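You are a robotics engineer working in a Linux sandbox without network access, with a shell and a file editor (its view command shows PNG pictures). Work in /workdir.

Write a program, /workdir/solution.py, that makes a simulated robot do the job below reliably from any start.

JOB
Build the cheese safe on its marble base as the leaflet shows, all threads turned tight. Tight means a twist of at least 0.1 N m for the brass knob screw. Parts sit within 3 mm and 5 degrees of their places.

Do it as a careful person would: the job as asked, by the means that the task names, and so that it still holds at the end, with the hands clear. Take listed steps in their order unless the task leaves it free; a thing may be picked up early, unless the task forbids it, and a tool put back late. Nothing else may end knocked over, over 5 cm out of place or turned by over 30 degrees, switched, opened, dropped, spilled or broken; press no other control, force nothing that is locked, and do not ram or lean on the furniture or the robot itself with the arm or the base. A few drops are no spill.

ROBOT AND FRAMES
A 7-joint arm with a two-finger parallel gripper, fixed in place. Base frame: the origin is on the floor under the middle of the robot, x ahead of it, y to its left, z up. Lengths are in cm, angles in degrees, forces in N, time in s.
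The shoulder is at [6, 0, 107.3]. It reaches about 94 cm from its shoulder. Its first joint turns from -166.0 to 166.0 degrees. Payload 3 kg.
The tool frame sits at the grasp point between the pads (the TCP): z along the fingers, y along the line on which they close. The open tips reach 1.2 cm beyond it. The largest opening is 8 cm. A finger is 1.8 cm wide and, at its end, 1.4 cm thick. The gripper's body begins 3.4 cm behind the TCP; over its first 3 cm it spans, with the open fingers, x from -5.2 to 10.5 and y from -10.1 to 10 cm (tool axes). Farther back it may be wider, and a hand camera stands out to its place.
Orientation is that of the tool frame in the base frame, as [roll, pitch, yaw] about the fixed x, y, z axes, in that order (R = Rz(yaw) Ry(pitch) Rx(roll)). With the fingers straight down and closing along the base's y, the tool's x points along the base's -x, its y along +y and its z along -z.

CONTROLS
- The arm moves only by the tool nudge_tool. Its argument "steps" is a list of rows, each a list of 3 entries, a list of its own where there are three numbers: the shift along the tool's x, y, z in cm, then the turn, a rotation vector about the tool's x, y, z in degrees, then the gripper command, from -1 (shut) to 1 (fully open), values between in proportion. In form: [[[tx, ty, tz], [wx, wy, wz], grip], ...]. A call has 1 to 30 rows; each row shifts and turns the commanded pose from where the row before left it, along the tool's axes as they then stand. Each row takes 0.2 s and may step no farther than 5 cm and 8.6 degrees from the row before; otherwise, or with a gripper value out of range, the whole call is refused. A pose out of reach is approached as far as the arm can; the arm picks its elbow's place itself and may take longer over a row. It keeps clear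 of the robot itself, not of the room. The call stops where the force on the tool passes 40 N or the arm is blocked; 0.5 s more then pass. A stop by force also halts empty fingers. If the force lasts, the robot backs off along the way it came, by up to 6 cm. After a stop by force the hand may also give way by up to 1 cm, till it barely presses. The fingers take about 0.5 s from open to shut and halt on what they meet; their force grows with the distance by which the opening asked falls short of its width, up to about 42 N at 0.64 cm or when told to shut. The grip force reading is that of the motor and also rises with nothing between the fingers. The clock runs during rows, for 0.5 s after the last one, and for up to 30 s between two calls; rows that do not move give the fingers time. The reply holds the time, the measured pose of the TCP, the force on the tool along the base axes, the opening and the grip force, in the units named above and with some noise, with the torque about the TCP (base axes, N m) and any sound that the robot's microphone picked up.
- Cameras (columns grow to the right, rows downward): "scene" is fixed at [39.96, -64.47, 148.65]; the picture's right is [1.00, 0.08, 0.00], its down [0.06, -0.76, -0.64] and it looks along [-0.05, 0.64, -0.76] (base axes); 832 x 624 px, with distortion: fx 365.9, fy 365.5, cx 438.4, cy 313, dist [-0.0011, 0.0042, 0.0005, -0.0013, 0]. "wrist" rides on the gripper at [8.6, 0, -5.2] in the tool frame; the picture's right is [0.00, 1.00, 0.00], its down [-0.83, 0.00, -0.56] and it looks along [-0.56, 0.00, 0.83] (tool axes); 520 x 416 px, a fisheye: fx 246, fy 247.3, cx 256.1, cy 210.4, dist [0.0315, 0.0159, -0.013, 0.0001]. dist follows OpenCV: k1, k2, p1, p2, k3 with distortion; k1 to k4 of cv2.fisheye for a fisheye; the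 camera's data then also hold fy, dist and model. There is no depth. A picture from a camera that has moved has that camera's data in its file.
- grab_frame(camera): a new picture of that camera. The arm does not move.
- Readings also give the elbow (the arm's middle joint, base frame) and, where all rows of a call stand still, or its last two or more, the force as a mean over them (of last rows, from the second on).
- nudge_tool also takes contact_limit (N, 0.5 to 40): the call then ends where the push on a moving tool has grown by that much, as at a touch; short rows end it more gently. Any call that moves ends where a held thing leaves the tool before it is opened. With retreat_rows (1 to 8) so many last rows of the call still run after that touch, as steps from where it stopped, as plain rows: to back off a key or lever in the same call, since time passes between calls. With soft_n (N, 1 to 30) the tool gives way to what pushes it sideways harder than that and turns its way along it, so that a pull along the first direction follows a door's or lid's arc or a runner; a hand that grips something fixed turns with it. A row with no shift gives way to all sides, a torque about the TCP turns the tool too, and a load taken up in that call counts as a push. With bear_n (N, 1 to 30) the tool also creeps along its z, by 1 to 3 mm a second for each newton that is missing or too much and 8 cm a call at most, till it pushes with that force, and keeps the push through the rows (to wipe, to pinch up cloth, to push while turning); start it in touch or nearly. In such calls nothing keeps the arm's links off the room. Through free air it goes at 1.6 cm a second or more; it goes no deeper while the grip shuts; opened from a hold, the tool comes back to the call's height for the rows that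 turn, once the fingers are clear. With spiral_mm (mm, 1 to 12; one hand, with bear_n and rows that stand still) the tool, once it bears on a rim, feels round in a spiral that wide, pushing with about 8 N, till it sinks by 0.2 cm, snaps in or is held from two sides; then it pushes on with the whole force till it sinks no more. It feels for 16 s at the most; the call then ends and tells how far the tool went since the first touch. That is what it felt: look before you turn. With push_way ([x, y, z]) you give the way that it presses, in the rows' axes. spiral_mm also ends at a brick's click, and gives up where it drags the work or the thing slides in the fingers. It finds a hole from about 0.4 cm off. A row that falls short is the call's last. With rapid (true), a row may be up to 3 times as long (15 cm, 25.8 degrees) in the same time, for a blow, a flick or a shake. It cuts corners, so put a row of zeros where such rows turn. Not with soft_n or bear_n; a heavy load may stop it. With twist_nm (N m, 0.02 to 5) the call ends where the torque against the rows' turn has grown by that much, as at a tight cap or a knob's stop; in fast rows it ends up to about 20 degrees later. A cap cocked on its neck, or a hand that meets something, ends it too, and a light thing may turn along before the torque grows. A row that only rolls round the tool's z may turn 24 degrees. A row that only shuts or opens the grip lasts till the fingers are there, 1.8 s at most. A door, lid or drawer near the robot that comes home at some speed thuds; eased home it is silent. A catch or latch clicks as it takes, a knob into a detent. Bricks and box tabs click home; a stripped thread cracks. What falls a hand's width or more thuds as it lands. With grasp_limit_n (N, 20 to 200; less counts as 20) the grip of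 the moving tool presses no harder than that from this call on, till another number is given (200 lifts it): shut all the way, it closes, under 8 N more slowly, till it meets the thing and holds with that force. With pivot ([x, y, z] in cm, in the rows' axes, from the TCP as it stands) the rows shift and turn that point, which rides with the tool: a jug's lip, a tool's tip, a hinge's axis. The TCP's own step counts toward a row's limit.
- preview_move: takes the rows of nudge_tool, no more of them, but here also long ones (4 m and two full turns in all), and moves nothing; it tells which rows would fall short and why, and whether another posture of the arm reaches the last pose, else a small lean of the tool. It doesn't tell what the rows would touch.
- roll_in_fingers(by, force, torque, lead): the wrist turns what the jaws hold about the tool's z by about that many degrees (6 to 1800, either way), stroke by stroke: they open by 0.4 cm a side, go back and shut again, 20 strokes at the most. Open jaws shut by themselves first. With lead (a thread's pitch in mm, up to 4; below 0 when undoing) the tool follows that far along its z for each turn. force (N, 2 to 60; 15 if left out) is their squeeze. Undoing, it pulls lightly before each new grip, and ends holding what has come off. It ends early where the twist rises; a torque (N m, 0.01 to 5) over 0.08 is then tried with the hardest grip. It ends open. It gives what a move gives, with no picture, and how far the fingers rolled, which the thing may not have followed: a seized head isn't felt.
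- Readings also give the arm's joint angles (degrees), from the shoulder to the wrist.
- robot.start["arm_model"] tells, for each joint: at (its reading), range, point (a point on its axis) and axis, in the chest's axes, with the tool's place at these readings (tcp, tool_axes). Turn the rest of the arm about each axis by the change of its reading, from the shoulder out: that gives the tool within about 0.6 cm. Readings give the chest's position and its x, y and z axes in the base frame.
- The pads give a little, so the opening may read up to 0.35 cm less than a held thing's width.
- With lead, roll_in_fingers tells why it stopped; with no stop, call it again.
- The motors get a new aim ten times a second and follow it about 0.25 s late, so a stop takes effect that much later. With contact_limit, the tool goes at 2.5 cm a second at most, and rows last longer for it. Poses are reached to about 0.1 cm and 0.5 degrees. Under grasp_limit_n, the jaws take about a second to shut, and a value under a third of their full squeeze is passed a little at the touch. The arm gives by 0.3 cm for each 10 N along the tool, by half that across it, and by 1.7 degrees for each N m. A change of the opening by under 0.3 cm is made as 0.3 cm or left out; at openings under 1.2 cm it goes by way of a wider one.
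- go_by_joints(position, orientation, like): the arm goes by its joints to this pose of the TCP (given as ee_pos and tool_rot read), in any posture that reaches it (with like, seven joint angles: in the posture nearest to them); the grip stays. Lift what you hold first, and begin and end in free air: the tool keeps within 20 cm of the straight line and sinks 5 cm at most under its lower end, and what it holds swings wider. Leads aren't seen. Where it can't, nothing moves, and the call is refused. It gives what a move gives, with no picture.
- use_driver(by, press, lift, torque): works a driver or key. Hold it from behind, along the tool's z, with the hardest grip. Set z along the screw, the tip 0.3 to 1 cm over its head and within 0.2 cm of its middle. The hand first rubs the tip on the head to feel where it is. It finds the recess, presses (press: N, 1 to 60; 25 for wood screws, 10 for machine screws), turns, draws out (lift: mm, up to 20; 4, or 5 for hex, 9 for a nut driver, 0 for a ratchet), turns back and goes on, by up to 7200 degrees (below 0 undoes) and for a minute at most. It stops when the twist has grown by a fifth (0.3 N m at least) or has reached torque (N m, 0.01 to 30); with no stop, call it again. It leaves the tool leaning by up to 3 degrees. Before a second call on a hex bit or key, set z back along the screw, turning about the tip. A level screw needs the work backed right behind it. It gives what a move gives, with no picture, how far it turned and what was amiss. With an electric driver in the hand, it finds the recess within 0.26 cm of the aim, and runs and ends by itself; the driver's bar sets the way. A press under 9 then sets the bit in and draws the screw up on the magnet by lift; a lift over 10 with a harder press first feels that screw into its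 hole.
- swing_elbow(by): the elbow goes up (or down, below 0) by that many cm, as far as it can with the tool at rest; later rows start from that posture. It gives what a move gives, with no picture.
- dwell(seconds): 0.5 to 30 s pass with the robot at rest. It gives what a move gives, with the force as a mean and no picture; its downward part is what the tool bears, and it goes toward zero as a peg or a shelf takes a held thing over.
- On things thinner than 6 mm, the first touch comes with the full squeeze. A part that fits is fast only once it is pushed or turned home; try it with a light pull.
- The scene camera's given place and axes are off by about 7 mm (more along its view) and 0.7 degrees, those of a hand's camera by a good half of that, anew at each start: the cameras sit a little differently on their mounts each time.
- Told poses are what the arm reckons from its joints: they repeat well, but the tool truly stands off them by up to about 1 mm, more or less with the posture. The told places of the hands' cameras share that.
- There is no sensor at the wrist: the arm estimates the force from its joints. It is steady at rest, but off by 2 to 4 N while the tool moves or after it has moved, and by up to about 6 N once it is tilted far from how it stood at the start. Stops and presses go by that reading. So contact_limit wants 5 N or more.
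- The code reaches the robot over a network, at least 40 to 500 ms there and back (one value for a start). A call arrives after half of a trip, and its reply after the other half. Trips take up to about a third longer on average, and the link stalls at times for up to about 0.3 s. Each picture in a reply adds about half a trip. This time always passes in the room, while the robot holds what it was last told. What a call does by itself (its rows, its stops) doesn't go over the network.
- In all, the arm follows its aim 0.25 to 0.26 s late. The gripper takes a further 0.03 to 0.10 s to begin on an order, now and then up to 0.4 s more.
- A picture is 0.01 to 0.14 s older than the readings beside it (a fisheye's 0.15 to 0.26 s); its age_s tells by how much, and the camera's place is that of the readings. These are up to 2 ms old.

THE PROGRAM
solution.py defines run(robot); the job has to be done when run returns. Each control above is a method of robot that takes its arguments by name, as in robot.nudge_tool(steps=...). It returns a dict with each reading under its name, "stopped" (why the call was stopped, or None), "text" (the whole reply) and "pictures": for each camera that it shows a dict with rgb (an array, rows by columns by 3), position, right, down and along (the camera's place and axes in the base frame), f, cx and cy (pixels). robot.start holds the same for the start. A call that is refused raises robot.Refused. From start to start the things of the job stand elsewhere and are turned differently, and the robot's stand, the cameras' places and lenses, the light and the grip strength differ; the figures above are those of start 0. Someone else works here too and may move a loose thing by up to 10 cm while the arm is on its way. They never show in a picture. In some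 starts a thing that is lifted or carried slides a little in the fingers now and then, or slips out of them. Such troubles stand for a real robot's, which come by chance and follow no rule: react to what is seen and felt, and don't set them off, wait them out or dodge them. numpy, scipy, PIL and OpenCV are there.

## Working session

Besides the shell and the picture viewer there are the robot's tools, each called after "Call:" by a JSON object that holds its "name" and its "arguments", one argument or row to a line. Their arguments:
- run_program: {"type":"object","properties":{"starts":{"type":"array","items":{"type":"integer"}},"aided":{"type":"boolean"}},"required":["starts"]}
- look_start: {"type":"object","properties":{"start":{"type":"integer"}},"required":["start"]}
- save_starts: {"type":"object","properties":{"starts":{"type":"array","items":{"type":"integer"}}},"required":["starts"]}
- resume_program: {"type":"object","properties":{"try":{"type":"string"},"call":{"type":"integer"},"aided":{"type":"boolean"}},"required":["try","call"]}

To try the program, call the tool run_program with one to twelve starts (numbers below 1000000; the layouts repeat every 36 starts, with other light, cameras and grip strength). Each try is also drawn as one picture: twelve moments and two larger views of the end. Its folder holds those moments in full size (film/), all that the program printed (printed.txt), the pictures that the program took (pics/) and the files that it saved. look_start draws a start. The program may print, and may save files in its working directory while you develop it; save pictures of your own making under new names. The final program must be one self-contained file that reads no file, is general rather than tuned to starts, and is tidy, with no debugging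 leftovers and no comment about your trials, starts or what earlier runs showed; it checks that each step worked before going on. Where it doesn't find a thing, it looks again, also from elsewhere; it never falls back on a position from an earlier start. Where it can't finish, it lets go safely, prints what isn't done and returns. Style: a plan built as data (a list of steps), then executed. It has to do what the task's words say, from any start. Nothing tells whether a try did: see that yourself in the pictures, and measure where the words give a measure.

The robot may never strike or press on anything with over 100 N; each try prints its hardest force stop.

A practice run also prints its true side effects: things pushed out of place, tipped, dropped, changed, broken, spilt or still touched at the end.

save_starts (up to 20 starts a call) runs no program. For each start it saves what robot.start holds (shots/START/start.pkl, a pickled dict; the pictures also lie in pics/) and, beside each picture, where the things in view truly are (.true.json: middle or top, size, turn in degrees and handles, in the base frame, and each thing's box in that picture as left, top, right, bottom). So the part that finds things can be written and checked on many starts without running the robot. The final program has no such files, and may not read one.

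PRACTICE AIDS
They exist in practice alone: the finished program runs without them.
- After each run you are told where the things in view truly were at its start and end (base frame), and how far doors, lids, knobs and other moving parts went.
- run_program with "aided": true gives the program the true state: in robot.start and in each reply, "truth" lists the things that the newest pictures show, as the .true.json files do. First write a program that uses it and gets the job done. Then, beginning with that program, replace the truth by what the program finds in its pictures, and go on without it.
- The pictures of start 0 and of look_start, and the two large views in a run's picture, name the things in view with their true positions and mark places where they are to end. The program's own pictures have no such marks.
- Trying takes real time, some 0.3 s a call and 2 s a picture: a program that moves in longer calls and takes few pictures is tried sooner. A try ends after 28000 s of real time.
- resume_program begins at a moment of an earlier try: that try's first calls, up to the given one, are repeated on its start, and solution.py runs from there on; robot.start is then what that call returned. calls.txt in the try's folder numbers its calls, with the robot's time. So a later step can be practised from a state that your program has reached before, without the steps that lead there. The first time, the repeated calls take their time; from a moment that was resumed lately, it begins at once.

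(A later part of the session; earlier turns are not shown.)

```bash
cd /workdir; cat src/d_vision.py src/e_search.py
```

```text
# ------------------------------------------------------------------------------------ vision

def hand_shape(opening):
    """The fingers and the palm in the tool's frame, as far as they block the wrist camera."""
    hand, inner = Shape().block((-30, -30, -30), (2.6, 30, -3.7)), opening / 2
    for side in (1, -1):
        for half, near, far, low, high in ((1.0, 0.0, 1.5, -1.2, 1.25), (1.15, 0.5, 2.4, -2.2, -0.3),
                                           (1.3, 0.2, 3.0, -4.0, -1.6)):
            ys = sorted((side * (inner + near), side * (inner + far)))
            hand.block((-half, ys[0], low), (half, ys[1], high))
    return hand


def told_camera(picture):
    axes = np.array([picture[name] for name in ("right", "down", "along")], float).T
    return Pose(picture["position"], Rotation.from_matrix(axes).as_matrix())


def edge_strength(step, contrast):
    """How strong a step in colour is, where it is of the expected kind."""
    grey = step.mean(-1, keepdims=True)
    plain = np.sqrt(3 * grey[..., 0] ** 2 + 4 * ((step - grey) ** 2).sum(-1))
    return np.where(contrast.any(-1), np.maximum((step * contrast).sum(-1), 0), plain)


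class View:
    """A wrist picture with the tool's pose and the camera's mount on the tool."""

    def __init__(self, picture, tool, opening, mount):
        self.image = cv2.GaussianBlur(picture["rgb"].astype(np.float32), (0, 0), 0.7)
        self.focal = np.array([picture["f"], picture["fy"]])
        self.centre = np.array([picture["cx"], picture["cy"]])
        self.distortion = np.r_[1, picture["dist"]][::-1]
        self.tool, self.hand = tool, hand_shape(opening)
        self.blockers = []              # (shape, pose) of known things that may be in the way
        self.camera = tool @ mount

    def imagined(self, tool, blockers):
        """The same camera on the tool at another pose, to foresee what it would show."""
        view = copy(self)
        view.tool, view.camera, view.blockers = tool, tool @ self.tool.inverse() @ self.camera, blockers
        return view

    def project(self, points, camera=None):
        q = (camera or self.camera).inverse()(points)
        radius = np.hypot(q[..., 0], q[..., 1]) + 1e-12
        angle = np.arctan2(radius, q[..., 2])
        scale = angle * np.polyval(self.distortion, np.minimum(angle, 1.6) ** 2) / radius
        return q[..., :2] * scale[..., None] * self.focal + self.centre

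    def rays(self, uv):
        """The directions in which pixels look."""
        flat, angles = (uv - self.centre) / self.focal, np.linspace(0, 1.6, 200)
        angle = np.interp(np.linalg.norm(flat, axis=1), angles * np.polyval(self.distortion, angles ** 2), angles)
        return np.c_[unit(flat) * np.sin(angle)[:, None], np.cos(angle)] @ self.camera.R.T

    def frames(self, uv):
        """Which pixels lie well inside the picture and its round field."""
        half = np.array(self.image.shape[1::-1]) / 2
        return (np.abs(uv - half) < half - 6).all(-1) & (np.linalg.norm(uv - half, axis=-1) < half[0] - 8)

    def shows(self, points):
        """Which points lie in the picture and are not behind the hand or a blocker."""
        inside = self.frames(self.project(points))
        for shape, pose in [(self.hand, self.tool)] + self.blockers:
            back = pose.inverse()
            inside[inside] = ~shape.hides(back(self.camera.p), back(points[inside]), 0.11)
        return inside

    def sample(self, uv, image=None):
        uv = np.asarray(uv, np.float32)
        return cv2.remap(self.image if image is None else image, uv[..., 0], uv[..., 1],
                         cv2.INTER_CUBIC, borderMode=cv2.BORDER_REPLICATE)

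    def sight(self, shape, pose):
        """The edges of a shape that this view should show: points, normals in the picture, contrasts."""
        eye = pose.inverse()(self.camera.p)
        rows = shape.edges(eye)
        rows = rows[~shape.hides(eye, rows[:, :3], -0.03)]
        points = pose(rows[:, :3])
        keep = self.shows(points)
        rows, points = rows[keep], points[keep]
        uv = self.project(points)
        along = self.project(points + 0.02 * rows[:, 3:6] @ pose.R.T) - uv
        inward = self.project(points + 0.02 * rows[:, 6:9] @ pose.R.T) - uv
        normals = unit(along)[:, ::-1] * (1, -1)
        normals *= np.where((normals * inward).sum(1) < 0, -1, 1)[:, None]
        return rows[:, :3], uv, normals, rows[:, 9:]

    def profiles(self, uv, normals, contrasts, reach):
        """How strongly an edge shows at each half pixel along each normal, from -reach to reach."""
        offsets = np.arange(-reach - 0.5, reach + 0.75, 0.5)
        line = uv[:, None] + offsets[None, :, None] * normals[:, None]
        side = normals[:, None, ::-1] * (1, -1)
        colours = sum(self.sample(line + s * side) for s in (-1.2, 0, 1.2)) / 3
        return offsets[1:-1], edge_strength(colours[:, 2:] - colours[:, :-2], contrasts[:, None])

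    def match(self, uv, normals, contrasts, reach):
        """The best edge along each normal: its offset in pixels and its strength."""
        offsets, strength = self.profiles(uv, normals, contrasts, reach + 0.5)
        left, middle, right = strength[:, :-2], strength[:, 1:-1], strength[:, 2:]
        peaks = np.where((middle >= left) & (middle > right), middle, 0)
        best = (np.sqrt(peaks) * np.exp(-0.5 * (offsets[1:-1] / reach) ** 2)).argmax(1)
        i = np.arange(len(uv))
        a, b, c = left[i, best], middle[i, best], right[i, best]
        fine = np.clip(0.5 * (a - c) / np.minimum(a - 2 * b + c, -1e-6), -0.5, 0.5)
        return offsets[1:-1][best] + 0.5 * fine, peaks[i, best]


class Fit:
    """The outcome of an edge fit."""

    def __init__(self, x, errors, strengths):
        self.x, self.count = x, len(errors)
        self.agreeing = (np.abs(errors) < 0.8) & (strengths > 2.5)
        self.quality = float(self.agreeing.mean()) if self.count else 0.0
        self.support = (self.quality - 0.45) * self.count       # more agreeing points than chance gives
        self.pose = None


def fit_edges(sightings, spread, reaches, start=None):
    """Fits parameters x, whose prior is zero with the given spread, to the edges in the pictures.

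    Each sighting is (view, shape, place); place(x) gives the shape's pose and the camera's.
    """
    spread = np.array(spread, float)
    free = np.flatnonzero(spread > 0)
    x = np.zeros(len(spread)) if start is None else np.array(start, float)
    errors = strengths = np.zeros(0)
    for reach in reaches:
        found = []
        for view, shape, place in sightings:
            pose, view.camera = place(x)
            points, uv, normals, contrasts = view.sight(shape, pose)
            if len(points):
                offsets, strength = view.match(uv, normals, contrasts, reach)
                found.append((view, place, points, normals, (uv * normals).sum(1) + offsets, strength))
        if not found:
            return Fit(x, np.zeros(0), np.zeros(0))

        def residuals(x):
            parts = []
            for view, place, points, normals, aims, _ in found:
                pose, camera = place(x)
                parts.append((view.project(pose(points), camera) * normals).sum(1) - aims)
            return np.concatenate(parts)

        strengths = np.concatenate([entry[-1] for entry in found])
        errors = residuals(x)
        slopes = np.array([residuals(x + 1e-3 * np.eye(len(x))[i]) - errors for i in free]).T / 1e-3
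        trust = strengths ** 2 / (strengths ** 2 + 36)
        prior, step = spread[free] ** -2, np.zeros(len(free))
        for scale in np.geomspace(reach, max(0.35, reach / 5), 6):
            weights = trust / (1 + ((errors + slopes @ step) / scale) ** 2) ** 2
            step = -np.linalg.solve(slopes.T @ (slopes * weights[:, None]) + np.diag(prior),
                                    slopes.T @ (weights * errors) + prior * x[free])
        x[free] += step
        errors = errors + slopes @ step
    return Fit(x, errors, strengths)


def grid(**axes):
    """All combinations of shifts (x, y, z) and turns (rx, ry, rz), each given as (extent, step)."""
    ticks = [np.arange(-extent, extent + step / 2, step) for extent, step in
             (axes.get(name, (0, 1)) for name in ("x", "y", "z", "rx", "ry", "rz"))]
    return np.stack(np.meshgrid(*ticks), -1).reshape(-1, 6)


def sweep(views, shape, pose, frame, moves):
    """The poses that the moves of a frame give a shape, those whose edges show best first."""
    turns, within, scores = turn(moves[:, 3:]), frame.inverse() @ pose, np.zeros(len(moves))
    for view in views:
        points, _, normals, contrasts = view.sight(shape, pose)
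        pick = np.random.default_rng(0).permutation(len(points))[:200 // len(views)]
        for batch in np.array_split(np.arange(len(moves)), len(moves) // 1000 + 1) if len(pick) else ():
            moved = within(points[pick]) @ turns[batch].transpose(0, 2, 1) + moves[batch, None, :3]
            uv = view.project(frame(moved))
            step = view.sample(uv + 1.5 * normals[pick]) - view.sample(uv - 1.5 * normals[pick])
            strength = edge_strength(step, contrasts[pick])
            scores[batch] += (strength ** 2 / (strength ** 2 + 15 ** 2)).sum(1)
    while scores.max() > 0:
        best = moves[scores.argmax()]
        yield frame.varied(best) @ within
        scores[(np.abs(moves - best) <= 0.21 * np.ptp(moves, axis=0)).all(1)] = 0


def fit_pose(views, shape, pose, spread, frame=None, moves=None, enough=0.88, reaches=(4, 3, 2, 1.5, 1.5)):
    """Refines a shape's pose. The spread says how far it may shift and turn in the given frame.

    Where that doesn't fit well enough, it starts again from the most promising of the moves.
    """
    frame = frame or pose
    within = frame.inverse() @ pose

    def refine(start):
        origin = start @ within.inverse()
        fit = fit_edges([(view, shape, lambda x, view=view: (origin.varied(x) @ within, view.camera))
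                         for view in views], spread, reaches)
        fit.pose = origin.varied(fit.x) @ within
        return fit

    near = refine(pose)
    if moves is None or near.quality >= enough:
        return near
    others = [refine(start) for start in islice(sweep(views, shape, pose, frame, moves), 3)]
    return max([near] + others, key=lambda fit: fit.quality + 0.05 * (fit is near))
# ------------------------------------------------------------------------------------ search

CELL = 0.25


def tints(rgb):
    """Brightness, greenness and blueness on a log scale, where light adds a constant to each."""
    red, green, blue = np.moveaxis(np.log(np.maximum(rgb, 0) + 6), -1, 0)
    return np.stack([(red + green + blue) / 3, green - red, blue - green], -1)


def materials(view, table_tint):
    """How much each pixel looks like each material, from 0 to 255, judged against the table's wood."""
    light, green, blue = np.moveaxis(tints(view.image) - table_tint, -1, 0)

    def ramp(value, low, high):
        return np.clip((value - low) / (high - low), 0, 1)

    lit = ramp(light, -1.3, -0.8)
    shares = {"white": lit * ramp(blue + green, 0.08, 0.2) * ramp(blue, 0.02, 0.1) * ramp(blue, 0.6, 0.45),
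              "green": lit * ramp(green - 0.5 * blue, 0.14, 0.28),
              "orange": lit * ramp(blue + green, -0.3, -0.55),
              "blue": ramp(blue, 0.4, 0.6) * ramp(green, 0.1, 0.25),
              "dark": ramp(light, -0.45, -1.1),
              "beech": ramp(light, -0.3, 0) * ramp(green, -0.015, -0.05) * ramp(blue, -0.35, -0.2),
              "table": lit * ramp(abs(blue), 0.16, 0.08) * ramp(abs(green), 0.12, 0.06)}
    return {name: (255 * share).astype(np.uint8) for name, share in shares.items()}


def patch(outer, inner=0.0, at=((0, 0),)):
    """Points between two outlines about each centre; an outline is a radius or a rectangle's sides."""
    ticks = np.arange(-100, 101) * CELL
    points = np.stack(np.meshgrid(ticks, ticks), -1).reshape(-1, 2)

    def within(size):
        if np.isscalar(size):
            return np.linalg.norm(points, axis=1) < size
        return (np.abs(points) < np.array(size) / 2).all(1)

    return np.vstack([points[within(outer) & ~within(inner)] + centre for centre in at])


def leaflet_looks():
    looks = [("table", 0, patch((40, 2), at=[(0, -2)]), 0.4), ("white", 0, patch((40, 2), at=[(0, -2)]), -0.6)]
    for z in (2.2, 4.5, 10.7):
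        y = z / np.tan(np.radians(LEAFLET_SLOPE))
        looks += [("white", z, patch((41, 1.2), at=[(0, y)]), 0.2),
                  ("white", z, patch((2, 1.2), at=[(-19.5, y), (19.5, y)]), 0.15),
                  ("white", z, patch((2, 1.2), at=[(-23, y), (23, y)]), -0.15)]
    return looks


# For each thing: the turn after which it looks the same, the least score that counts as a find, and
# what it shows from above, as (material, height, points, weight).
LOOKS = {
    "base": (90, 0.2, [("white", SLAB, patch((17.8, 17.8), 6.5), 0.9),
                        ("white", SLAB, patch((23, 23), (20, 20)), -0.9),
                        ("dark", SLAB, patch((1.6, 1.6), at=CORNERS), 0.3)]),
    "roof": (90, 0.5, [("green", ROOF_PLATE, patch((17.5, 17.5)), 1.0),
                       ("green", ROOF_PLATE, patch((22, 22), (19, 19)), -0.8)]),
    "rack": (180, 0.2, [("orange", RACK_HIGH, patch((14.6, 15.6)), 0.7),
                        ("orange", RACK_HIGH, patch((19, 20), (16.5, 17.5)), -0.5),
                        ("green", SEAT + PANEL_HIGH, patch((12.5, 0.6), at=SLOTS), 0.6)]),
    "block": (360, 0.4, [("orange", BLOCK_HIGH, patch((5.6, 10.6)), 0.8),
                         ("orange", BLOCK_HIGH, patch((9, 14), (7, 12)), -0.5),
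                         ("blue", 20.0, patch(1.3, at=[(0, 3.2)]), 0.7)]),
    "stand": (90, 0.2, [("orange", SLAB, patch((10.6, 10.6)), 0.8),
                        ("orange", SLAB, patch((15, 15), (12.5, 12.5)), -0.8),
                        ("beech", SEAT + POST_HIGH, patch((1.8, 1.8), at=PITS), 0.3)]),
    "shelf": (36, 0.25, [("beech", 0.6, patch(5.2, 2), 0.5), ("beech", 0.6, patch(7, 5.8), -0.5),
                        ("dark", 0.6, patch(0.3, at=[3.6 * toward(a)[:2] for a in range(0, 360, 36)]), 0.5),
                        ("dark", 0.6, patch(5.2, 2), -0.8), ("dark", SHELF_HIGH, patch(0.6), 0.4)]),
    "leaflet": (360, 0.45, leaflet_looks()),
    "knob": (0, 0.4, [("white", KNOB_HIGH, patch(1.5, 0.5), 1.0), ("white", KNOB_HIGH, patch(3.8, 2.6), -1.2)]),
    "sleeve": (0, 0.3, [("dark", SLEEVE_HIGH, patch(0.6), 1.0), ("dark", SLEEVE_HIGH, patch(1.2, 0.9), -0.9),
                        ("beech", SLEEVE_HIGH, patch(1.2, 0.9), 0.3)]),
}


class Chart:
    """Several views laid over each other on level planes, to find things by what they show there."""

    def __init__(self, views, table_tint, table_z, low, high):
        self.views, self.table_z, self.low = views, table_z, np.round(low)
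        ticks = [np.arange(a, b) + 1.5 * CELL for a, b in zip(self.low, high)]
        self.nodes = np.stack(np.meshgrid(*ticks), -1)
        self.size = tuple(round(len(t) / CELL) for t in ticks)
        self.places = self.low + CELL * np.stack(np.meshgrid(*map(np.arange, self.size)), -1)
        self.images = [materials(view, table_tint) for view in views]
        self.layers = {}

    def layer(self, material, height):
        """A material on a level plane, as a mean over the views that favours those from above."""
        if (material, height) not in self.layers:
            points = np.dstack([self.nodes, np.full(self.nodes.shape[:2], self.table_z + height)])
            total, weights = 0, 2e-3
            for view, image in zip(self.views, self.images):
                steep = np.maximum(unit(view.camera.p - points)[..., 2], 0) ** 4
                shown = steep > 0.002
                shown[shown] = view.shows(points[shown])
                weight = cv2.resize(cv2.erode((steep * shown).astype(np.float32), None), self.size)
                uv = cv2.resize(view.project(points).astype(np.float32), self.size)
                total = total + weight * cv2.remap(image[material], uv, None, cv2.INTER_LINEAR)
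                weights = weights + weight
            self.layers[material, height] = total / weights / 255
        return self.layers[material, height]

    def scores(self, looks, yaw):
        """How well a thing with that heading would explain the pictures, for each place."""
        kernels = {}
        for material, height, points, weight in looks:
            cells = np.round(points @ turn(yaw * Z)[:2, :2].T / CELL).astype(int)
            kernels.setdefault((material, height), []).append(np.c_[cells, np.full(len(cells), weight / len(cells))])
        total = 0
        for key, entries in kernels.items():
            entries = np.vstack(entries)
            cells = entries[:, :2].astype(int)
            half = np.abs(cells).max(0)
            kernel = np.zeros(2 * half[::-1] + 1, np.float32)
            np.add.at(kernel, tuple((cells + half).T[::-1]), entries[:, 2])
            total = total + cv2.filter2D(self.layer(*key), -1, kernel, borderType=cv2.BORDER_CONSTANT)
        return total

    def candidates(self, looks, yaws, allowed, count):
        """The best-scoring upright poses where the mask allows, as (score, pose)."""
        best, best_yaw = np.full(self.size[::-1], -9.0), np.zeros(self.size[::-1])
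        for yaw in yaws:
            score = self.scores(looks, yaw)
            best_yaw[score > best] = yaw
            best = np.maximum(best, score)
        best[~allowed] = -9
        found = []
        for _ in range(count):
            at = np.unravel_index(best.argmax(), best.shape)
            found.append((best[at], Pose.upright([*self.places[at], self.table_z], best_yaw[at])))
            best[np.linalg.norm(self.places - self.places[at], axis=-1) < 3] = -9
        return found

    def within(self, points, margin=0.0):
        """The mask of the points' convex outline."""
        mask = np.zeros(self.size[::-1], np.uint8)
        outline = cv2.convexHull(((points[:, :2] - self.low) / CELL).astype(np.int32))
        cv2.fillConvexPoly(mask, outline, 1)
        cv2.polylines(mask, [outline], True, 1, max(1, round(2 * margin / CELL)))
        return mask > 0

    def table_top(self):
        """The corners of the largest stretch of table."""
        wood = cv2.morphologyEx((self.layer("table", 0) > 0.5).astype(np.uint8), cv2.MORPH_OPEN, np.ones((7, 7)))
        wood = cv2.morphologyEx(wood, cv2.MORPH_CLOSE, np.ones((21, 21)))
        outline = max(cv2.findContours(wood, cv2.RETR_EXTERNAL, cv2.CHAIN_APPROX_SIMPLE)[0], key=cv2.contourArea)
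        return self.low + CELL * cv2.convexHull(outline)[:, 0]


def spots_in_reach(nearest, z):
    return np.array([around(r, a, z) for r in range(nearest, 92, 2) for a in np.arange(-30, 100, 1.5)])


def table_height_of(views):
    """The level at which the views agree best in their colours."""
    images = [tints(cv2.GaussianBlur(view.image, (0, 0), 2)) * np.float32([0.3, 1, 1]) for view in views]
    level = spots_in_reach(46, 0)

    def discord(z):
        points = level + z * Z
        seen = np.array([view.shows(points) & (unit(view.camera.p - points)[:, 2] > 0.55) for view in views])
        samples = np.array([view.sample(view.project(points)[None], image)[0]
                            for view, image in zip(views, images)])
        count = np.maximum(seen.sum(0), 1)
        mean = (seen[..., None] * samples).sum(0) / count[:, None]
        return (seen * np.linalg.norm(samples - mean, axis=-1)).sum() / (count - 1).sum()

    return min(np.arange(58.0, 90.0), key=discord)


def table_tint_of(views, z):
    """The commonest tint on the table's plane within the arm's reach."""
    points = spots_in_reach(56, z)
    samples = np.vstack([tints(view.sample(view.project(points)[None])[0])[
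        view.shows(points) & (unit(view.camera.p - points)[:, 2] > 0.7)] for view in views])
    tint = np.median(samples[samples[:, 2] < np.percentile(samples[:, 2], 70)], 0)
    for _ in range(4):
        tint = np.median(samples[(np.abs(samples - tint) < (0.4, 0.06, 0.08)).all(1)], 0)
    return tint
```

```bash
cd /workdir; cat src/e_tracing.py src/f_arm.py
```

```text
# ------------------------------------------------------------------------------ fallen parts

BINS, BIN_OFFSET, BIN_SIZE = (32, 56, 80), (22, 24, 44), np.float32([0.12, 0.025, 0.035])
LANDINGS = [(0, 0, 0), (180, 0, 0), (90, 0, 0), (0, 90, 0)]
UPSIDE_DOWN = turn(180 * unit(X + Y))
# The turns about its middle after which a part fills about the same space.
LOOKALIKES = {"post": [turn(a * Z) for a in range(0, 360, 45)], "driver": [turn(a * Z) for a in range(0, 180, 45)],
              "panel": [np.eye(3), turn(90 * Y)], "sleeve": [np.eye(3)],
              "knob": [np.eye(3), UPSIDE_DOWN] + [turn(90 * toward(a)) for a in range(0, 360, 60)],
              "roof": [np.eye(3), UPSIDE_DOWN, turn(45 * Z)]}


def colour_bins(view, on_table, scale):
    """Each pixel's colour relative to that of the table within some pixels of it, which evens out the light."""
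    colours = tints(cv2.GaussianBlur(view.image, (0, 0), 0.7))
    small, weights = colours[::4, ::4], np.float32(on_table[::4, ::4, None])
    trust = weights
    for _ in range(3):
        sums = np.dstack([small * trust, trust])
        sums = cv2.GaussianBlur(sums, (0, 0), scale / 4) + 0.02 * sums.mean((0, 1))
        table = sums[..., :3] / (sums[..., 3:] + 1e-9)
        trust = weights / (1 + (((small - table) / BIN_SIZE) ** 2).sum(-1, keepdims=True) ** 2)
    colours -= cv2.resize(np.float32(table), colours.shape[1::-1])
    colours[(colours[..., 0] < -1) & (colours[..., 2] < 0.5)] = (-1.5, 0, 0)     # black has no hue
    return np.ravel_multi_index(np.moveaxis((colours / BIN_SIZE + BIN_OFFSET).astype(int), -1, 0), BINS, mode="clip")


def blur_for(kind):
    return 70 if kind in ("shelf", "roof") else 20


def palette(bins, spread):
    """How common each colour is among the given ones, with some spread in brightness."""
    counts = np.bincount(bins, minlength=np.prod(BINS)).reshape(BINS) / max(len(bins), 1)
    return ndimage.gaussian_filter(counts.astype(np.float32), (spread, 0.8, 0.8)).ravel()


def render(view, items, margin):
    """For each pixel, the distance to the nearest of the (shape, pose) items and its index; -1 for none."""
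    height, width = view.image.shape[:2]
    uv = np.stack(np.meshgrid(np.arange(0.5, width, 2), np.arange(0.5, height, 2)), -1).reshape(-1, 2)
    rays, eye, far = view.rays(uv), view.camera.p, 200.0
    distances, indices = np.where(view.frames(uv), far, 0), np.full(len(uv), -1)
    for index, (shape, pose) in enumerate(items + [(view.hand, view.tool)]):
        back, offset = pose.inverse(), pose(shape.middle) - eye
        beyond = norm(offset) ** 2 - (norm(np.ptp(shape.cloud, axis=0)) / 2 + margin) ** 2
        near = np.flatnonzero((rays @ offset > np.sqrt(max(beyond, 0))) | (beyond < 0))
        hit = far * shape.entries(back(eye), back(eye + far * rays[near]), margin)
        nearer = hit < distances[near]
        distances[near[nearer]], indices[near[nearer]] = hit[nearer], index
    return [np.kron(a.reshape(height // 2, -1), np.ones((2, 2), a.dtype))
            for a in (distances.astype(np.float32), indices.astype(np.int8))]


class Clues:
    """Where pictures show a part's colours in place of what is known to be there. The scene's first item is the table."""

    def __init__(self, views, scene, part):
        self.views, self.shape, self.world = views, FALLEN_SHAPES[part.kind], Shape()
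        for item in scene:
            self.world.include(*item)
        self.distances, indices = map(np.array, zip(*(render(view, scene, 0.2) for view in views)))
        self.distances[indices < 0] = 0
        bins = np.array([colour_bins(view, index == 0, blur_for(part.kind)) for view, index in zip(views, indices)])
        signs = np.zeros(bins.shape, np.float32)
        for index in np.unique(indices):
            where = indices == index
            signs[where] = ((part.colours / (part.colours + palette(bins[where], 0.7) + 2e-4)) ** 2)[bins[where]]
        self.signs = [(sign + cv2.morphologyEx(sign, cv2.MORPH_CLOSE, np.ones((7, 7)))) / 2 for sign in signs]

    def at(self, points):
        """From 0 to 1, how much the pictures speak for the part being at each point."""
        total, count = 0, min(1.0, 0.2 * len(self.views))
        for view, distances, signs in zip(self.views, self.distances, self.signs):
            u, v = np.clip(view.project(points) + 0.5, 0, np.array(signs.shape[::-1]) - 1).astype(int).T
            shown = np.linalg.norm(points - view.camera.p, axis=-1) < distances[v, u].T + 0.6
            total, count = total + shown * signs[v, u].T, count + shown
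        return total / count

    def spots(self, low, high, count):
        """The likeliest places for the part in a box, among those that are near to something it could rest on."""
        size = np.ptp(self.shape.cloud, axis=0)
        ticks = [np.arange(a, b, np.clip(size.min() / 2, 0.5, 0.9)) for a, b in zip(low, high)]
        level = np.stack(np.meshgrid(*ticks[:2], [0.0], indexing="ij"), -1)[:, :, 0]
        score = ndimage.uniform_filter(np.stack([np.float32(self.at(level + z * Z)) for z in ticks[2]], -1), 2)
        best = np.argsort(-score, axis=None)[:20000]
        spots = np.transpose([t[i] for t, i in zip(ticks, np.unravel_index(best, score.shape))])
        spots = spots[self.world.depths(spots) > -0.5 * size.max() - 0.3]
        for _ in range(count):
            if len(spots):
                yield spots[0]
                spots = spots[np.linalg.norm((spots - spots[0])[:, :2], axis=1) > 3]

    def settle(self, spot):
        """Breeds poses of the part around a spot toward the one that covers the clues best."""
        shape, rng = self.shape, np.random.default_rng(0)
        size = np.ptp(shape.cloud, axis=0)
        points = (rng.random((20000, 3)) - 0.5) * (size + 2) + shape.middle
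        depths, gap = shape.depths(points), min(0.9, 0.4 * size.max())
        inside, outside = points[depths > 0][:50], points[(depths < -gap / 2) & (depths > -gap)][:40]
        centre = inside.mean(0)
        R = turn(rng.normal(size=(1500, 3)) * (12, 12, 0)) @ turn(rng.uniform(0, 360, (1500, 1)) * Z)
        R[:300] = R[:300] @ Rotation.random(300, rng).as_matrix()
        R[300:] = R[300:] @ turn(np.array(LANDINGS)[rng.integers(len(LANDINGS), size=1200)])
        p = spot - np.einsum("nij,nj->ni", R, rng.choice(inside, len(R)) - centre)
        for scale in np.geomspace(1, 0.12, 14):
            within, without = (self.at((points - centre) @ R.transpose(0, 2, 1) + p[:, None])
                               for points in (inside, outside))
            scores = within.mean(1) - 0.7 * without.mean(1)
            best = np.argsort(-scores)[:40]
            found = Pose(p[best[0]], R[best[0]]) @ Pose(-centre)
            jolts = rng.normal(size=(8 * len(best), 6)) * scale * (np.arange(8 * len(best)) >= len(best))[:, None]
            p = np.tile(p[best], (8, 1)) + jolts[:, :3] * (0.15 + 0.04 * size.max())
            R = turn(jolts[:, 3:] * 90 / (3 + size.max())) @ np.tile(R[best], (8, 1, 1))
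        return scores.max(), found

    def misfit(self, pose):
        """How far the part would hover over what is known, or sink into it."""
        return abs(self.world.depths(pose(self.shape.cloud)).max())


def turned_about_middle(shape, pose, R):
    return pose @ Pose(shape.middle - R @ shape.middle, R)


def fit_fallen(views, kind, pose, doubt=1.0):
    """Refines the pose of a part that may lie anyhow."""
    shape = FALLEN_SHAPES[kind]
    tips = min(8.0, 40 / np.ptp(shape.cloud, axis=0).max())
    spread = doubt * np.array([0.4, 0.4, 0.4, tips, tips, 0 if kind in ROUND + ("screw",) else 6])
    fit = fit_pose(views, shape, pose, spread, pose @ Pose(shape.middle), reaches=(7, 5, 4, 3, 2, 1.5, 1.5)[-3 - round(4 * doubt):])
    dbg_fit(kind, views, shape, pose, fit, "fallen")
    return fit


def fit_lookalikes(views, kind, pose):
    """Of the poses that fill about the same space, the one whose edges fit best."""
    return max((fit_fallen(views, kind, turned_about_middle(FALLEN_SHAPES[kind], pose, R))
                for R in LOOKALIKES.get(kind, [np.eye(3), UPSIDE_DOWN])), key=lambda fit: fit.support)

# --------------------------------------------------------------------------------------- arm

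SHOULDER = np.array([6.0, 0.0, 107.3])
UPPER_ARM, FOREARM, HAND_LONG, WRIST_OFFSET, LINK_RADIUS = 32.65, 39.25, 20.7, 8.8, 5.8
DOWN = np.diag([-1.0, 1.0, -1.0])
OPEN, TIP, FINGER_HALF = 8.0, 1.2, 0.9
HAND_BOXES = np.array([[(-2.4, -10.4, -10), (2.4, 10.4, -3.4)],      # palm
                       [(0, -1.5, -10), (10.5, 1.5, -4.8)],          # camera
                       [(-5.3, -3.0, -10), (0, 3.0, -4.5)],          # its counterpart
                       [(-3.7, -10.2, -16), (3.7, 0, -10)]])         # the lug on the flange


class Trouble(Exception):
    """A step did not go as planned."""


def azimuth(p):
    return heading(p - SHOULDER)


def around(distance, angle, z):
    """The point at that distance and azimuth from the shoulder, and at that height."""
    return SHOULDER * (1, 1, 0) + distance * toward(angle) + z * Z


def pointing(yaw, tilt=0.0):
    """Fingers down with the camera behind the given heading, then tipped toward that heading."""
    return turn(yaw * Z) @ DOWN @ turn(-tilt * Y)


def hand_yaw(R):
    return heading(-(swing(R[:, 2], -Z) @ R)[:, 0])


def tilt_of(tool):
    return angle_between(tool.R[:, 2], -Z)


def wrist_of(tool):
    """Where the wrist joint sits for a pose of the tool."""
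    along = tool.R[:, 2]
    back = tool.p - HAND_LONG * along
    out = back - SHOULDER
    return back - WRIST_OFFSET * unit(out - along * (out @ along))


def elbow_of(wrist):
    """Where the elbow sits when it is at its highest."""
    span, out = min(norm(wrist - SHOULDER), UPPER_ARM + FOREARM), unit(wrist - SHOULDER)
    ahead = (span ** 2 + UPPER_ARM ** 2 - FOREARM ** 2) / (2 * span)
    return SHOULDER + ahead * out + np.sqrt(max(UPPER_ARM ** 2 - ahead ** 2, 0)) * unit(Z - out[2] * out)


def spare_reach(tool):
    return UPPER_ARM + FOREARM - norm(wrist_of(tool) - SHOULDER)


def wrist_roll(tool):
    """The hand's heading relative to the arm, unwrapped about the middle of the last joint's range."""
    return wrap(hand_yaw(tool.R) - azimuth(tool.p) - 45) + 45


def spare_roll(tool):
    return 164 - abs(wrist_roll(tool) - 45) - 0.6 * max(0.0, tilt_of(tool) - 15)


def within_reach(tool, spare=1.2):
    """The pose, drawn toward the robot as far as the arm's length asks."""
    for _ in range(3):
        tool = tool.shifted(-max(0.0, spare - spare_reach(tool)) * toward(azimuth(tool.p)))
    return tool


def finger_boxes(opening):
    inner = opening / 2
    return np.array([[(-half, a, low), (half, b, high)]
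                     for half, thick, low, high in ((FINGER_HALF, 1.4, -TIP, TIP), (1.1, 2.7, -3.4, -TIP))
                     for a, b in ((inner, inner + thick), (-inner - thick, -inner))])


def hand_cloud(opening):
    hand = Shape()
    for low, high in np.concatenate([HAND_BOXES, finger_boxes(opening)]):
        hand.block(low, high)
    return hand.cloud


def room_over(tool, opening, level):
    """How far the hand and the wrist stay over a level. The fingers' gap counts fourfold."""
    body, fingers = (tool.p[2] + (boxes * tool.R[2]).min(1).sum(1).min() - level
                     for boxes in (HAND_BOXES, finger_boxes(opening)))
    return min(body, 4 * fingers, wrist_of(tool)[2] - LINK_RADIUS - 1 - level)


def clearance(tool, opening, cloud):
    """How far the hand and the forearm stay from the points. The fingers' gap counts fourfold."""
    cloud = cloud[np.abs(cloud[:, :2] - tool.p[:2]).max(1) < 35]
    if not len(cloud):
        return 20.0
    local = tool.inverse()(cloud)

    def gap(beyond):
        return (np.linalg.norm(np.maximum(beyond, 0), axis=1) + np.minimum(beyond.max(1), 0)).min(initial=20)

    close = local[np.abs(local).max(1) < 9]
    gaps = [gap(np.maximum(low - local, local - high)) for low, high in HAND_BOXES]
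    gaps += [4 * gap(np.maximum(low - close, close - high)) for low, high in finger_boxes(opening)]
    gaps.append(gap(np.c_[np.hypot(local[:, 0], local[:, 1]) - 5.3, np.abs(local[:, 2] + 18.5) - 8.7]))

    wrist = wrist_of(tool)
    elbow = elbow_of(wrist)
    fork = wrist + 7.5 * unit(np.cross(wrist - elbow, tool.R[:, 2]))
    for a, b in ((wrist, elbow), (fork, elbow), (wrist, fork)):
        share = np.clip((cloud - a) @ (b - a) / norm(b - a) ** 2, 0, 1)
        gaps.append(np.linalg.norm(cloud - a - share[:, None] * (b - a), axis=1).min() - LINK_RADIUS)
    return min(gaps)


def eased(length, pace, first, last):
    """Shares of a way, in steps that grow from first to pace and shrink again to last."""
    rising, falling = [], []
    while sum(rising) + sum(falling) < length or not falling:
        up, down = min(pace, first * 1.8 ** len(rising)), min(pace, last * 1.8 ** len(falling))
        if down <= up or not falling:
            falling.append(down)
        else:
            rising.append(up)
    steps = np.array(rising + falling[::-1])
    return np.cumsum(steps) / steps.sum()


def station_of(pose):
    """A pose of the tool as numbers that can be blended: its place, its heading and its tilt."""
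    yaw = hand_yaw(pose.R)
    return np.r_[pose.p, yaw, turn_of(pointing(yaw).T @ pose.R)]


def pose_at(station):
    return Pose(station[:3], pointing(station[3]) @ turn(station[4:]))


def through(stations, pace):
    """Poses along the way through the stations, at most a pace apart, with a soft start and end."""
    legs = np.diff(stations, axis=0)
    turns = np.abs(legs[:, 3]) + np.linalg.norm(legs[:, 4:], axis=1)
    marks = np.r_[0, np.cumsum(np.maximum(np.linalg.norm(legs[:, :3], axis=1), turns * pace / 7.5) + 1e-6)]
    stops = marks[-1] * eased(marks[-1], pace, min(0.7, pace), min(0.3, pace))
    return [pose_at(station) for station in np.array([np.interp(stops, marks, c) for c in np.transpose(stations)]).T]


def straight(start, end, pace):
    a, b = station_of(start), station_of(end)
    b[3] = a[3] + wrap(b[3] - a[3])
    return through([a, b], pace)


class Arm:
    """The robot's controls in terms of poses."""

    def __init__(self, robot):
        self.robot, self.opening, self.last_view = robot, OPEN, None
        self.note(robot.start)
        self.told_mount = self.mount = self.pose.inverse() @ told_camera(robot.start["pictures"]["wrist"])

    def note(self, reply, aim=None, pressing=False):
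        """Takes over a reply. The aim is the commanded pose, which the arm follows in small jumps."""
        self.pose = Pose(reply["ee_pos"],
                         Rotation.from_euler("xyz", reply["tool_rot"], degrees=True).as_matrix())
        self.width, self.stopped = reply["width"], reply["stopped"]
        self.last_joint, self.elbow = reply["joint angles"][6], reply["elbow"]
        if aim is None or self.stopped:
            self.aim = self.pose
        elif pressing:
            self.aim = aim
        else:
            self.aim = Pose(self.pose.p + np.clip(aim.p - self.pose.p, -0.08, 0.08),
                            turn(np.clip(turn_of(aim.R @ self.pose.R.T), -0.33, 0.33)) @ self.pose.R)
        dbg_reply(reply)

    def follow(self, path, pressing=False, **options):
        """Goes through the poses and then rests; tells whether it got to the end."""
        poses = [self.aim] + list(path)
        poses += [poses[-1]] * 3
        for i in range(0, len(poses) - 1, 30):
            batch = poses[i:i + 31]
            steps = [a.inverse() @ b for a, b in zip(batch, batch[1:])]
            rows = [[s.p.tolist(), turn_of(s.R).tolist(), 2 * self.opening / OPEN - 1] for s in steps]
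            self.note(self.robot.nudge_tool(steps=rows, **options), batch[-1], pressing)
            if "left the tool" in (self.stopped or ""):
                raise Trouble("it slipped out of the fingers")
            if self.stopped:
                return False
        return True

    def go(self, path, **options):
        """A move that expects to meet nothing."""
        if not self.follow(path, **options):
            raise Trouble(f"the arm was stopped ({self.stopped})")

    def move(self, goal, pace=2.0):
        self.go(straight(self.aim, goal, pace))

    def creep(self, goal, limit=9.0):
        """A slow move among things that expects to meet nothing."""
        spare = min(1.2, spare_reach(self.aim), spare_reach(goal))
        self.go([within_reach(pose, spare) for pose in straight(self.aim, goal, 1.5)], contact_limit=limit)

    def feel(self, goal, limit=6.0, pace=0.2):
        """A slow straight move that ends at a touch; tells whether it got to the goal."""
        return self.follow(straight(self.aim, goal, pace), pressing=True, contact_limit=limit)

    def stations_to(self, goal):
        """The present station and the goal's, turned the way round that the last joint can go."""
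        a, b = station_of(self.aim), station_of(goal)
        rolled = wrap(wrist_roll(self.aim) + self.last_joint) - self.last_joint
        b[3] = a[3] + wrist_roll(goal) + azimuth(goal.p) - rolled - azimuth(self.aim.p)
        return a, b

    def raise_elbow(self):
        """Brings the elbow back up if it has swivelled aside."""
        sag = elbow_of(wrist_of(self.pose))[2] - self.elbow[2]
        if sag > 4 and tilt_of(self.pose) < 30:
            dbg("elbow", sag)
            self.note(self.robot.swing_elbow(by=sag), self.aim)

    def lift(self, by, limit=15.0):
        self.creep(within_reach(self.aim.raised(by), 0.3), limit)

    def grip(self, opening):
        self.opening = float(np.clip(opening, 0, OPEN))
        self.follow([], pressing=True)

    def picture(self):
        picture = self.robot.grab_frame(camera="wrist")["pictures"]["wrist"]
        self.pose = Pose(self.pose.p, told_camera(picture).R @ self.told_mount.R.T)
        self.last_view = View(picture, self.pose, self.width, self.mount)
        return self.last_view
```

```bash
cd /workdir; cat src/g_bench.py
```

```text
# ------------------------------------------------------------------------------------- bench

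CRUISE = 24.7           # the empty hand's height over the table, clear of all but the leaflet
HEADROOM, SIDEROOM = 3.0, 2.5
SURVEY = ([(48, a, 108, -8) for a in (55, 75, 95)] + [(68, a, 106, -15) for a in range(85, -16, -20)]
          + [(48, a, 108, -8) for a in (-25, -5, 15, 35)])      # distance, azimuth, height, tilt
CONTENTS = {"stand": [("post", (x, y, SEAT)) for x, y in PITS],
            "rack": [("panel", (x, y, SEAT)) for x, y in SLOTS],
            "block": [("screw", (0, -3, 3.2)), ("driver", (0, 3, 0.5))]}
SLID_ON_TABLE = grid(x=(1.5, 0.15), y=(1.5, 0.15), rz=(4.5, 1.5))


class Thing:
    """Something on the table. One that is carried by another, or by the arm, is placed in that frame."""

    def __init__(self, kind, place=None, carrier=None):
        self.kind, self.shape, self.place, self.carrier = kind, SHAPES[kind], place, carrier
        self.lost = False       # its place is unknown
        self.fallen = False     # it may lie anyhow and on anything
        self.colours = None     # how common each colour is on it
        self.home = None        # its seat in the holder that it was taken from

    @property
    def pose(self):
        return self.carrier.pose @ self.place if self.carrier else self.place

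    @pose.setter
    def pose(self, pose):
        self.place = self.carrier.pose.inverse() @ pose if self.carrier else pose

    @property
    def ground(self):
        """What stands on the table for it: its holder, or itself."""
        return self.carrier if isinstance(self.carrier, Thing) else self

    def hand_to(self, carrier):
        pose, self.carrier = self.pose, carrier
        self.pose = pose


class Bench:
    """What is known of the table, and the ways to move over it and to look at it."""

    def __init__(self, arm):
        self.arm, self.things = arm, []
        self.table_z = self.table_tint = self.table_top = None

    def all(self, kind):
        return [thing for thing in self.things if thing.kind == kind]

    def one(self, kind):
        return self.all(kind)[0]

    def load(self, carrier):
        return [thing for thing in self.things if thing.carrier is carrier]

    def standing(self, *exempt):
        """The things whose places are known, but for what the hand holds."""
        return [thing for thing in self.things
                if thing not in exempt and thing.carrier is not self.arm and not thing.lost]

    def surroundings(self, *exempt):
        """All standing things as one shape."""
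        shape = Shape()
        for thing in self.standing(*exempt):
            shape.include(thing.shape, thing.pose)
        return shape

    def from_edge(self, point):
        """How far inside the table's outline a point lies."""
        return cv2.pointPolygonTest(np.float32(self.table_top), (float(point[0]), float(point[1])), True)

    def free_spots(self, part):
        """Places on the table with room around them, the handiest first."""
        spots = spots_in_reach(50, self.table_z)
        rooms = cKDTree(self.surroundings(part).cloud[:, :2]).query(spots[:, :2])[0]
        merits = np.array([min(room, 12, 1.5 * self.from_edge(spot)) - 0.04 * norm(spot - part.pose.p)
                           - 0.5 * max(0.0, norm(spot - SHOULDER) - 80) for spot, room in zip(spots, rooms)])
        merits[rooms < np.abs(part.shape.cloud[:, :2]).max() * 1.42 + 1] = -99
        for _ in range(5):
            spot = spots[merits.argmax()]
            merits[np.linalg.norm(spots - spot, axis=1) < 7] -= 50
            yield spot

    # Moving

    def relief(self):
        """A function that gives the height of what stands at or beside places."""
        cloud, size = self.surroundings().cloud, round(4 * SIDEROOM) + 1

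        def cells(places):
            return tuple(np.moveaxis(np.clip(2 * places[..., :2] + 150, 0, 399).astype(int), -1, 0))

        heights = np.full((400, 400), self.table_z, np.float32)
        np.maximum.at(heights, cells(cloud), cloud[:, 2])
        heights = cv2.dilate(heights, cv2.getStructuringElement(cv2.MORPH_ELLIPSE, (size, size)))
        return lambda places: heights[cells(places)]

    def way_to(self, goal, low):
        """Stations that lead over everything to above the goal. A low way keeps a fall short."""
        arm, relief, shares = self.arm, self.relief(), np.linspace(0, 1, 40)[:, None]
        start, end = arm.stations_to(goal)
        line = start + shares * (end - start)
        least = np.r_[np.zeros(len(line) - 1), end[2]] if low else np.maximum(line[:, 2], self.table_z + CRUISE)
        body = np.vstack([hand_cloud(arm.width)] + [held.place(held.shape.cloud) for held in self.load(arm)])
        bodies = np.array([body @ pose_at(station).R.T for station in line])
        across = unit(np.cross(Z, end[:3] - start[:3]))

        def bent(first, second):
            way = line.copy()
            way[:, :3] += 3 * shares * (1 - shares) * ((1 - shares) * first + shares * second) * across
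            needed = (relief(bodies + way[:, None, :3]) + HEADROOM - bodies[..., 2]).max(1)
            way[:, 2] = ndimage.grey_closing(np.maximum(needed, least), 5)
            return way

        def risk(way):
            falls = way[:, 2] + bodies[..., 2].min(1) - self.table_z
            exposure = [1 + 0.25 * fall + 0.7 * max(0.0, 8 - self.from_edge(p)) + max(0.0, norm(p - SHOULDER) - 82)
                        for fall, p in zip(falls, way[:, :3])]
            return np.linalg.norm(np.diff(way[:, :3], axis=0, prepend=[start[:3]]), axis=1) @ exposure

        bends = range(-24, 25, 12) if self.load(arm) else [0]
        way = min((bent(first, second) for first in bends for second in bends), key=risk)
        tall = self.surroundings().cloud
        tall = tall[tall[:, 2] > self.table_z + 10]
        for station in way:
            station[2] += next((extra for extra in range(0, 12, 2) if clearance(
                within_reach(pose_at(station).raised(extra)), arm.width, tall) > 1.5), 12)
        stairs = np.repeat(way, 2, axis=0)
        stairs[1:-1, 2] = np.repeat(np.maximum(way[1:, 2], way[:-1, 2]), 2)
        return [start, *stairs]

    def fly(self, goal, low=False):
        """Goes over everything to above the goal, as near as the arm reaches at that height."""
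        arm, loaded = self.arm, bool(self.load(self.arm))
        spare = min(1.2, max(0.3, min(spare_reach(arm.aim), spare_reach(goal))))
        path = [within_reach(pose, spare) for pose in through(self.way_to(goal, low or loaded), 2 if loaded else 3.5)]
        arm.go(path)
        arm.raise_elbow()
        if arm.aim.gap(path[-1])[0] > 0.3 or arm.aim.gap(path[-1])[1] > 1:
            arm.move(path[-1])

    def look_from(self, tool, low=False):
        self.fly(tool, low)
        return self.arm.picture()

    # Measuring

    def outline_of(self, thing):
        """The shape of a thing with all that sits in it."""
        shape = Shape().include(thing.shape, Pose())
        for part in self.load(thing):
            shape.include(part.shape, part.place)
        if any(part.kind == "roof" for part in self.load(thing)):
            shape.rows = shape.rows[shape.rows[:, 2] > ROOF_SEAT + 1]
            shape.walls = [(z[z > KNOB_SEAT], radius[z > KNOB_SEAT], slope[z > KNOB_SEAT], *rest)
                           for z, radius, slope, *rest in shape.walls]
        return shape

    def blockers(self, thing, tool, near):
        """What may hide a thing near a point from the camera."""
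        return [(other.shape, tool @ other.place if other.carrier is self.arm else other.pose)
                for other in self.things if thing not in (other, other.carrier) and not other.lost
                and (other.carrier is self.arm or norm(other.pose.p - near) < 35)]

    def fit(self, thing, views, spread, pose=None, **options):
        """Fits a thing, with all that sits in it, to the pictures."""
        shape, pose = self.outline_of(thing), pose or thing.pose
        for view in views:
            view.blockers = self.blockers(thing, view.tool, pose.p)
        fit = fit_pose(views, shape, pose, spread, **options)
        dbg_fit(thing.kind, views, shape, pose, fit)
        return fit

    def confirm(self, thing, view, doubt=0.3):
        """Whether a thing that stands on the table is about where it was; its place is refined if so."""
        if thing.fallen:
            view.blockers = self.blockers(thing, view.tool, thing.pose.p)
            fit = fit_fallen([view], thing.kind, thing.pose, 0.15)
            return fit.quality > 0.3 or fit.count < 20
        spin = 0 if thing.kind in ROUND else 3 * doubt
        fit = self.fit(thing, [view], (doubt, doubt, 0.04, 0, 0, spin), moves=SLID_ON_TABLE,
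                       enough=0.74 if doubt > 0.25 else 0.6)
        if fit.quality < 0.58 or fit.count < 20:
            return False
        thing.pose = Pose.upright([*fit.pose.p[:2], self.table_z], fit.pose.yaw)
        return True

    # Finding

    def survey(self, turned=0.0):
        """Pictures of the whole table, from high up."""
        arm, views = self.arm, []
        for distance, angle, height, tilt in SURVEY:
            angle += turned
            tool = Pose(around(distance, angle, height), pointing(angle, tilt))
            if self.table_z is None:
                start, end = arm.stations_to(tool)
                arm.go(through([start, np.r_[start[:2], end[2], start[3:]], end], 3.5))
            else:
                self.fly(tool)
            views.append(arm.picture())
        return views

    def chart(self, views, centre=None, half=None):
        span = np.array([(-20, -65), (105, 105)]) if self.table_top is None else self.table_top
        low, high = (span.min(0), span.max(0)) if centre is None else (centre[:2] - half, centre[:2] + half)
        for view in views:
            view.camera = view.tool @ self.arm.mount
            view.blockers = [(held.shape, view.tool @ held.place) for held in self.load(self.arm)]
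        return Chart(views, self.table_tint, self.table_z, low, high)

    def find(self, thing, chart, yaws=None, rough=False):
        """Looks for a thing in the chart and checks the likeliest places by their edges."""
        period, least, looks = LOOKS[thing.kind]
        if any(part.kind == "roof" for part in self.load(thing)):
            looks = [(material, ROOF_SEAT + height, *rest) for material, height, *rest in LOOKS["roof"][2]]
        distances = np.linalg.norm(chart.places - SHOULDER[:2], axis=-1)
        allowed = chart.within(self.table_top, 1.0) & (distances > 28) & (distances < 108)
        for other in self.standing(thing) if thing.lost else ():
            if other.carrier is None:
                allowed &= ~chart.within(other.pose(other.shape.cloud))
        spread = (0.5, 0.5, 1.5 * rough, 3 * (thing.kind == "leaflet"), 0, 3 * (thing.kind not in ROUND))
        reaches = (10, 8, 6, 4, 3, 2) if rough or thing.kind == "leaflet" else (4, 3, 2, 1.5)
        found = []
        for score, pose in chart.candidates(looks, yaws or range(0, period or 1, 6), allowed, 3):
            if score > least and not (found and found[0][0] > score + 1):
                views = sorted(chart.views, key=lambda v: norm(v.camera.p - pose.p) - 99 * v.shows(pose.p[None])[0])
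                fit = self.fit(thing, views[:1 if rough else 4], spread, pose, reaches=reaches,
                               moves=SLID_ON_TABLE, enough=0.74)
                if fit.quality > 0.55:
                    found.append((score + fit.quality, fit.pose))
        if found:
            thing.pose, thing.lost = max(found, key=lambda entry: entry[0])[1], False
        dbg("find", thing.kind, [(round(float(f[0]), 2), f[1].p) for f in found])
        return bool(found)

    def discover(self, kind, chart, **options):
        """Adds a thing, with what it holds, if the chart shows it."""
        thing = Thing(kind, Pose())
        group = [thing] + [Thing(part, Pose(at), thing) for part, at in CONTENTS.get(kind, [])]
        thing.lost = True
        self.things += group
        if not self.find(thing, chart, range(-150, 30, 4) if kind == "leaflet" else None, **options):
            del self.things[-len(group):]
        return not thing.lost

    def find_again(self, thing):
        """Looks for a thing that is no longer where it was: nearby first, then everywhere."""
        dbg("find again", thing.kind)
        if thing.fallen:
            return self.trace(thing)
        was, facing = thing.pose, azimuth(thing.pose.p)
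        yaws = None if thing.kind in ROUND else list(was.yaw + np.arange(-45, 46, 5))
        views = [self.look_from(Pose(was.p + 32 * Z + 9 * toward(facing + side), pointing(facing + yaw, -8)))
                 for side, yaw in ((120, 0), (0, -20), (-120, 0))]
        if not (self.find(thing, self.chart(views, was.p, 28), yaws) or
                self.find(thing, self.chart(self.survey()), yaws)):
            raise Trouble(f"the {thing.kind} was not found again")

    # Tracing a fallen part

    def scene(self, *exempt):
        """The table and what stands on it, as (shape, pose)."""
        corners = np.c_[self.table_top, np.full(len(self.table_top), self.table_z - 0.2)]
        sides = np.cross(unit(np.roll(corners, -1, 0) - corners), Z)
        table = Shape()
        table.cloud = corners
        table.solids = [(np.vstack([sides, Z, -Z]), np.r_[(sides * corners).sum(1), corners[0, 2], 3 - corners[0, 2]])]
        return [(table, Pose())] + [(thing.shape, thing.pose) for thing in self.standing(*exempt)]

    def learn_colours(self, part, views):
        """Notes a part's colours, to know it again. Of beech, only the lit faces differ from the table."""
        scene, bins = self.scene(part) + [(FALLEN_SHAPES[part.kind], part.pose)], []
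        for view in views:
            indices = render(view, scene, -0.08)[1]
            bins.append(colour_bins(view, indices == 0, blur_for(part.kind))[indices == len(scene) - 1])
        bins = np.sort(np.concatenate(bins))
        part.colours = palette(bins[int(0.7 * len(bins)):] if part.kind in BEECH else bins, 1.5)

    def guesses(self, part, views, low, high, count):
        """How a part may lie in a box, as (likelihood, pose), the likeliest first."""
        shape, scene, found = FALLEN_SHAPES[part.kind], self.scene(part), []
        clues = Clues(views, scene, part)
        for score, pose in sorted(map(clues.settle, clues.spots(low, high, count)), key=lambda entry: -entry[0]):
            if len(found) < 3 and all(norm(pose(shape.middle) - other(shape.middle)) > 1.5 for _, other in found):
                near = sorted(views, key=lambda view: norm(view.camera.p - pose.p))[:5]
                for view in near:
                    view.blockers = scene[1:]
                fit = fit_lookalikes(near, part.kind, pose)
                found.append((min(score, 0.25) * 2 + fit.quality - 0.3 * clues.misfit(fit.pose), fit.pose))
                dbg("guess", part.kind, (found[-1][0], score, fit.quality, clues.misfit(fit.pose)), fit.count, fit.pose(shape.middle), fit.pose.lean)
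        return sorted(found, key=lambda entry: -entry[0])

    def views_round(self, point, low=False):
        facing = azimuth(point)
        return [self.look_from(Pose(point - 3 * toward(facing + yaw), pointing(facing + yaw)), low)
                for yaw in ((-65, 45, 155) if low else (195, 120, 45, -30, -105))]

    def examine(self, part, far_views=()):
        """Looks closely at a fallen part from all round; tells whether it is there."""
        shape = FALLEN_SHAPES[part.kind]
        middle, size = part.pose(shape.middle), np.ptp(shape.cloud, axis=0).max()
        views = self.views_round(middle + (5 + 0.3 * size) * Z, low=True) + list(far_views)
        found = self.guesses(part, views, middle - size / 3 - 0.6, middle + size / 3 + 0.6, 2)
        dbg_truth(part.kind)
        likelihood, part.pose = (found + [(0, part.pose)])[0]
        return likelihood > 0.8

    def trace(self, part):
        """Finds a part however it lies: near where it was last known to be, or else anywhere on the table."""
        self.arm.grip(OPEN)
        fell = np.r_[part.pose.p[:2], self.table_z + 0.3]
        part.carrier, part.place, part.lost, part.fallen = None, Pose(fell), True, True
        views = self.views_round(fell)
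        dbg("TRACE", part.kind, fell); dbg_truth(part.kind)
        for low, high in ((fell[:2] - 22, fell[:2] + 22), (self.table_top.min(0), self.table_top.max(0))):
            for likelihood, pose in self.guesses(part, views, [*low, fell[2]], [*high, fell[2] + 19], 7):
                if likelihood > 0.3 and norm(pose.p - SHOULDER) < 100:
                    part.place, part.lost = pose, False
                    if self.examine(part, views[:5:2]):
                        return
                    part.place, part.lost = Pose(fell), True
            if len(views) == 5:
                views += self.survey()
        raise Trouble(f"the {part.kind} was not found again")

    # Calibrating

    def calibrate(self):
        """Finds the camera's true mount from views of the base, and the table's height by touch."""
        arm, base = self.arm, self.one("base")
        facing, start, views = azimuth(base.pose.p), base.pose, []
        for yaw, tilt, ahead in ((0, 20, -12), (-80, 0, 0), (0, -25, 6), (90, 0, 0), (170, 0, 0)):
            views.append(self.look_from(Pose(start.p + ahead * toward(facing + yaw), pointing(facing + yaw, tilt))))

        def placed(x, view):
            return start.varied([*x[6:9], 0, 0, x[9]]), view.tool @ arm.told_mount.varied(x)

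        def solve(x, doubt):
            sightings = [(view, base.shape, lambda x, view=view: placed(x, view)) for view in views]
            fit = fit_edges(sightings, [0.5] * 3 + [0.7] * 3 + [1, 1, doubt, 2], (4, 3, 2, 1.5, 1.5), x)
            dbg("calibration", fit.x, fit.quality, start.p)
            return fit, placed(fit.x, views[0])[0]

        marks = np.array([(x, y, SLAB) for x, y in CORNERS] + [ROD_TOP * Z])
        wide = grid(x=(2.4, 0.3), y=(2.4, 0.3), z=(2, 0.5), rz=(2, 2))
        seen = [view.project(self.fit(base, [view], (1, 1, 1, 1, 1, 2), moves=wide).pose(marks)) for view in views]

        def misses(x):
            return np.concatenate([x] + [(view.project(placed(x, view)[0](marks), placed(x, view)[1]) - uv).ravel()
                                         for view, uv in zip(views, seen)])

        fit, pose = solve(least_squares(misses, np.zeros(10), loss="soft_l1").x, 1.5)
        if fit.quality < 0.85:
            return False
        arm.grip(0)
        on_rod = Pose(pose.p + (ROD_TOP + TIP) * Z, pointing(facing + 170))
        arm.creep(on_rod.raised(1.5))
        missed = arm.feel(on_rod.raised(-1.0), pace=0.1)
        touched = arm.pose.p[2] - ROD_TOP - TIP
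        arm.move(arm.aim.raised(3))
        arm.grip(OPEN)
        if missed:
            return False
        start = pose.raised(touched - pose.p[2])
        fit, base.pose = solve(np.r_[fit.x[:6], np.zeros(4)], 0.03)
        self.table_z, arm.mount = base.pose.p[2], arm.told_mount.varied(fit.x)
        return True
```

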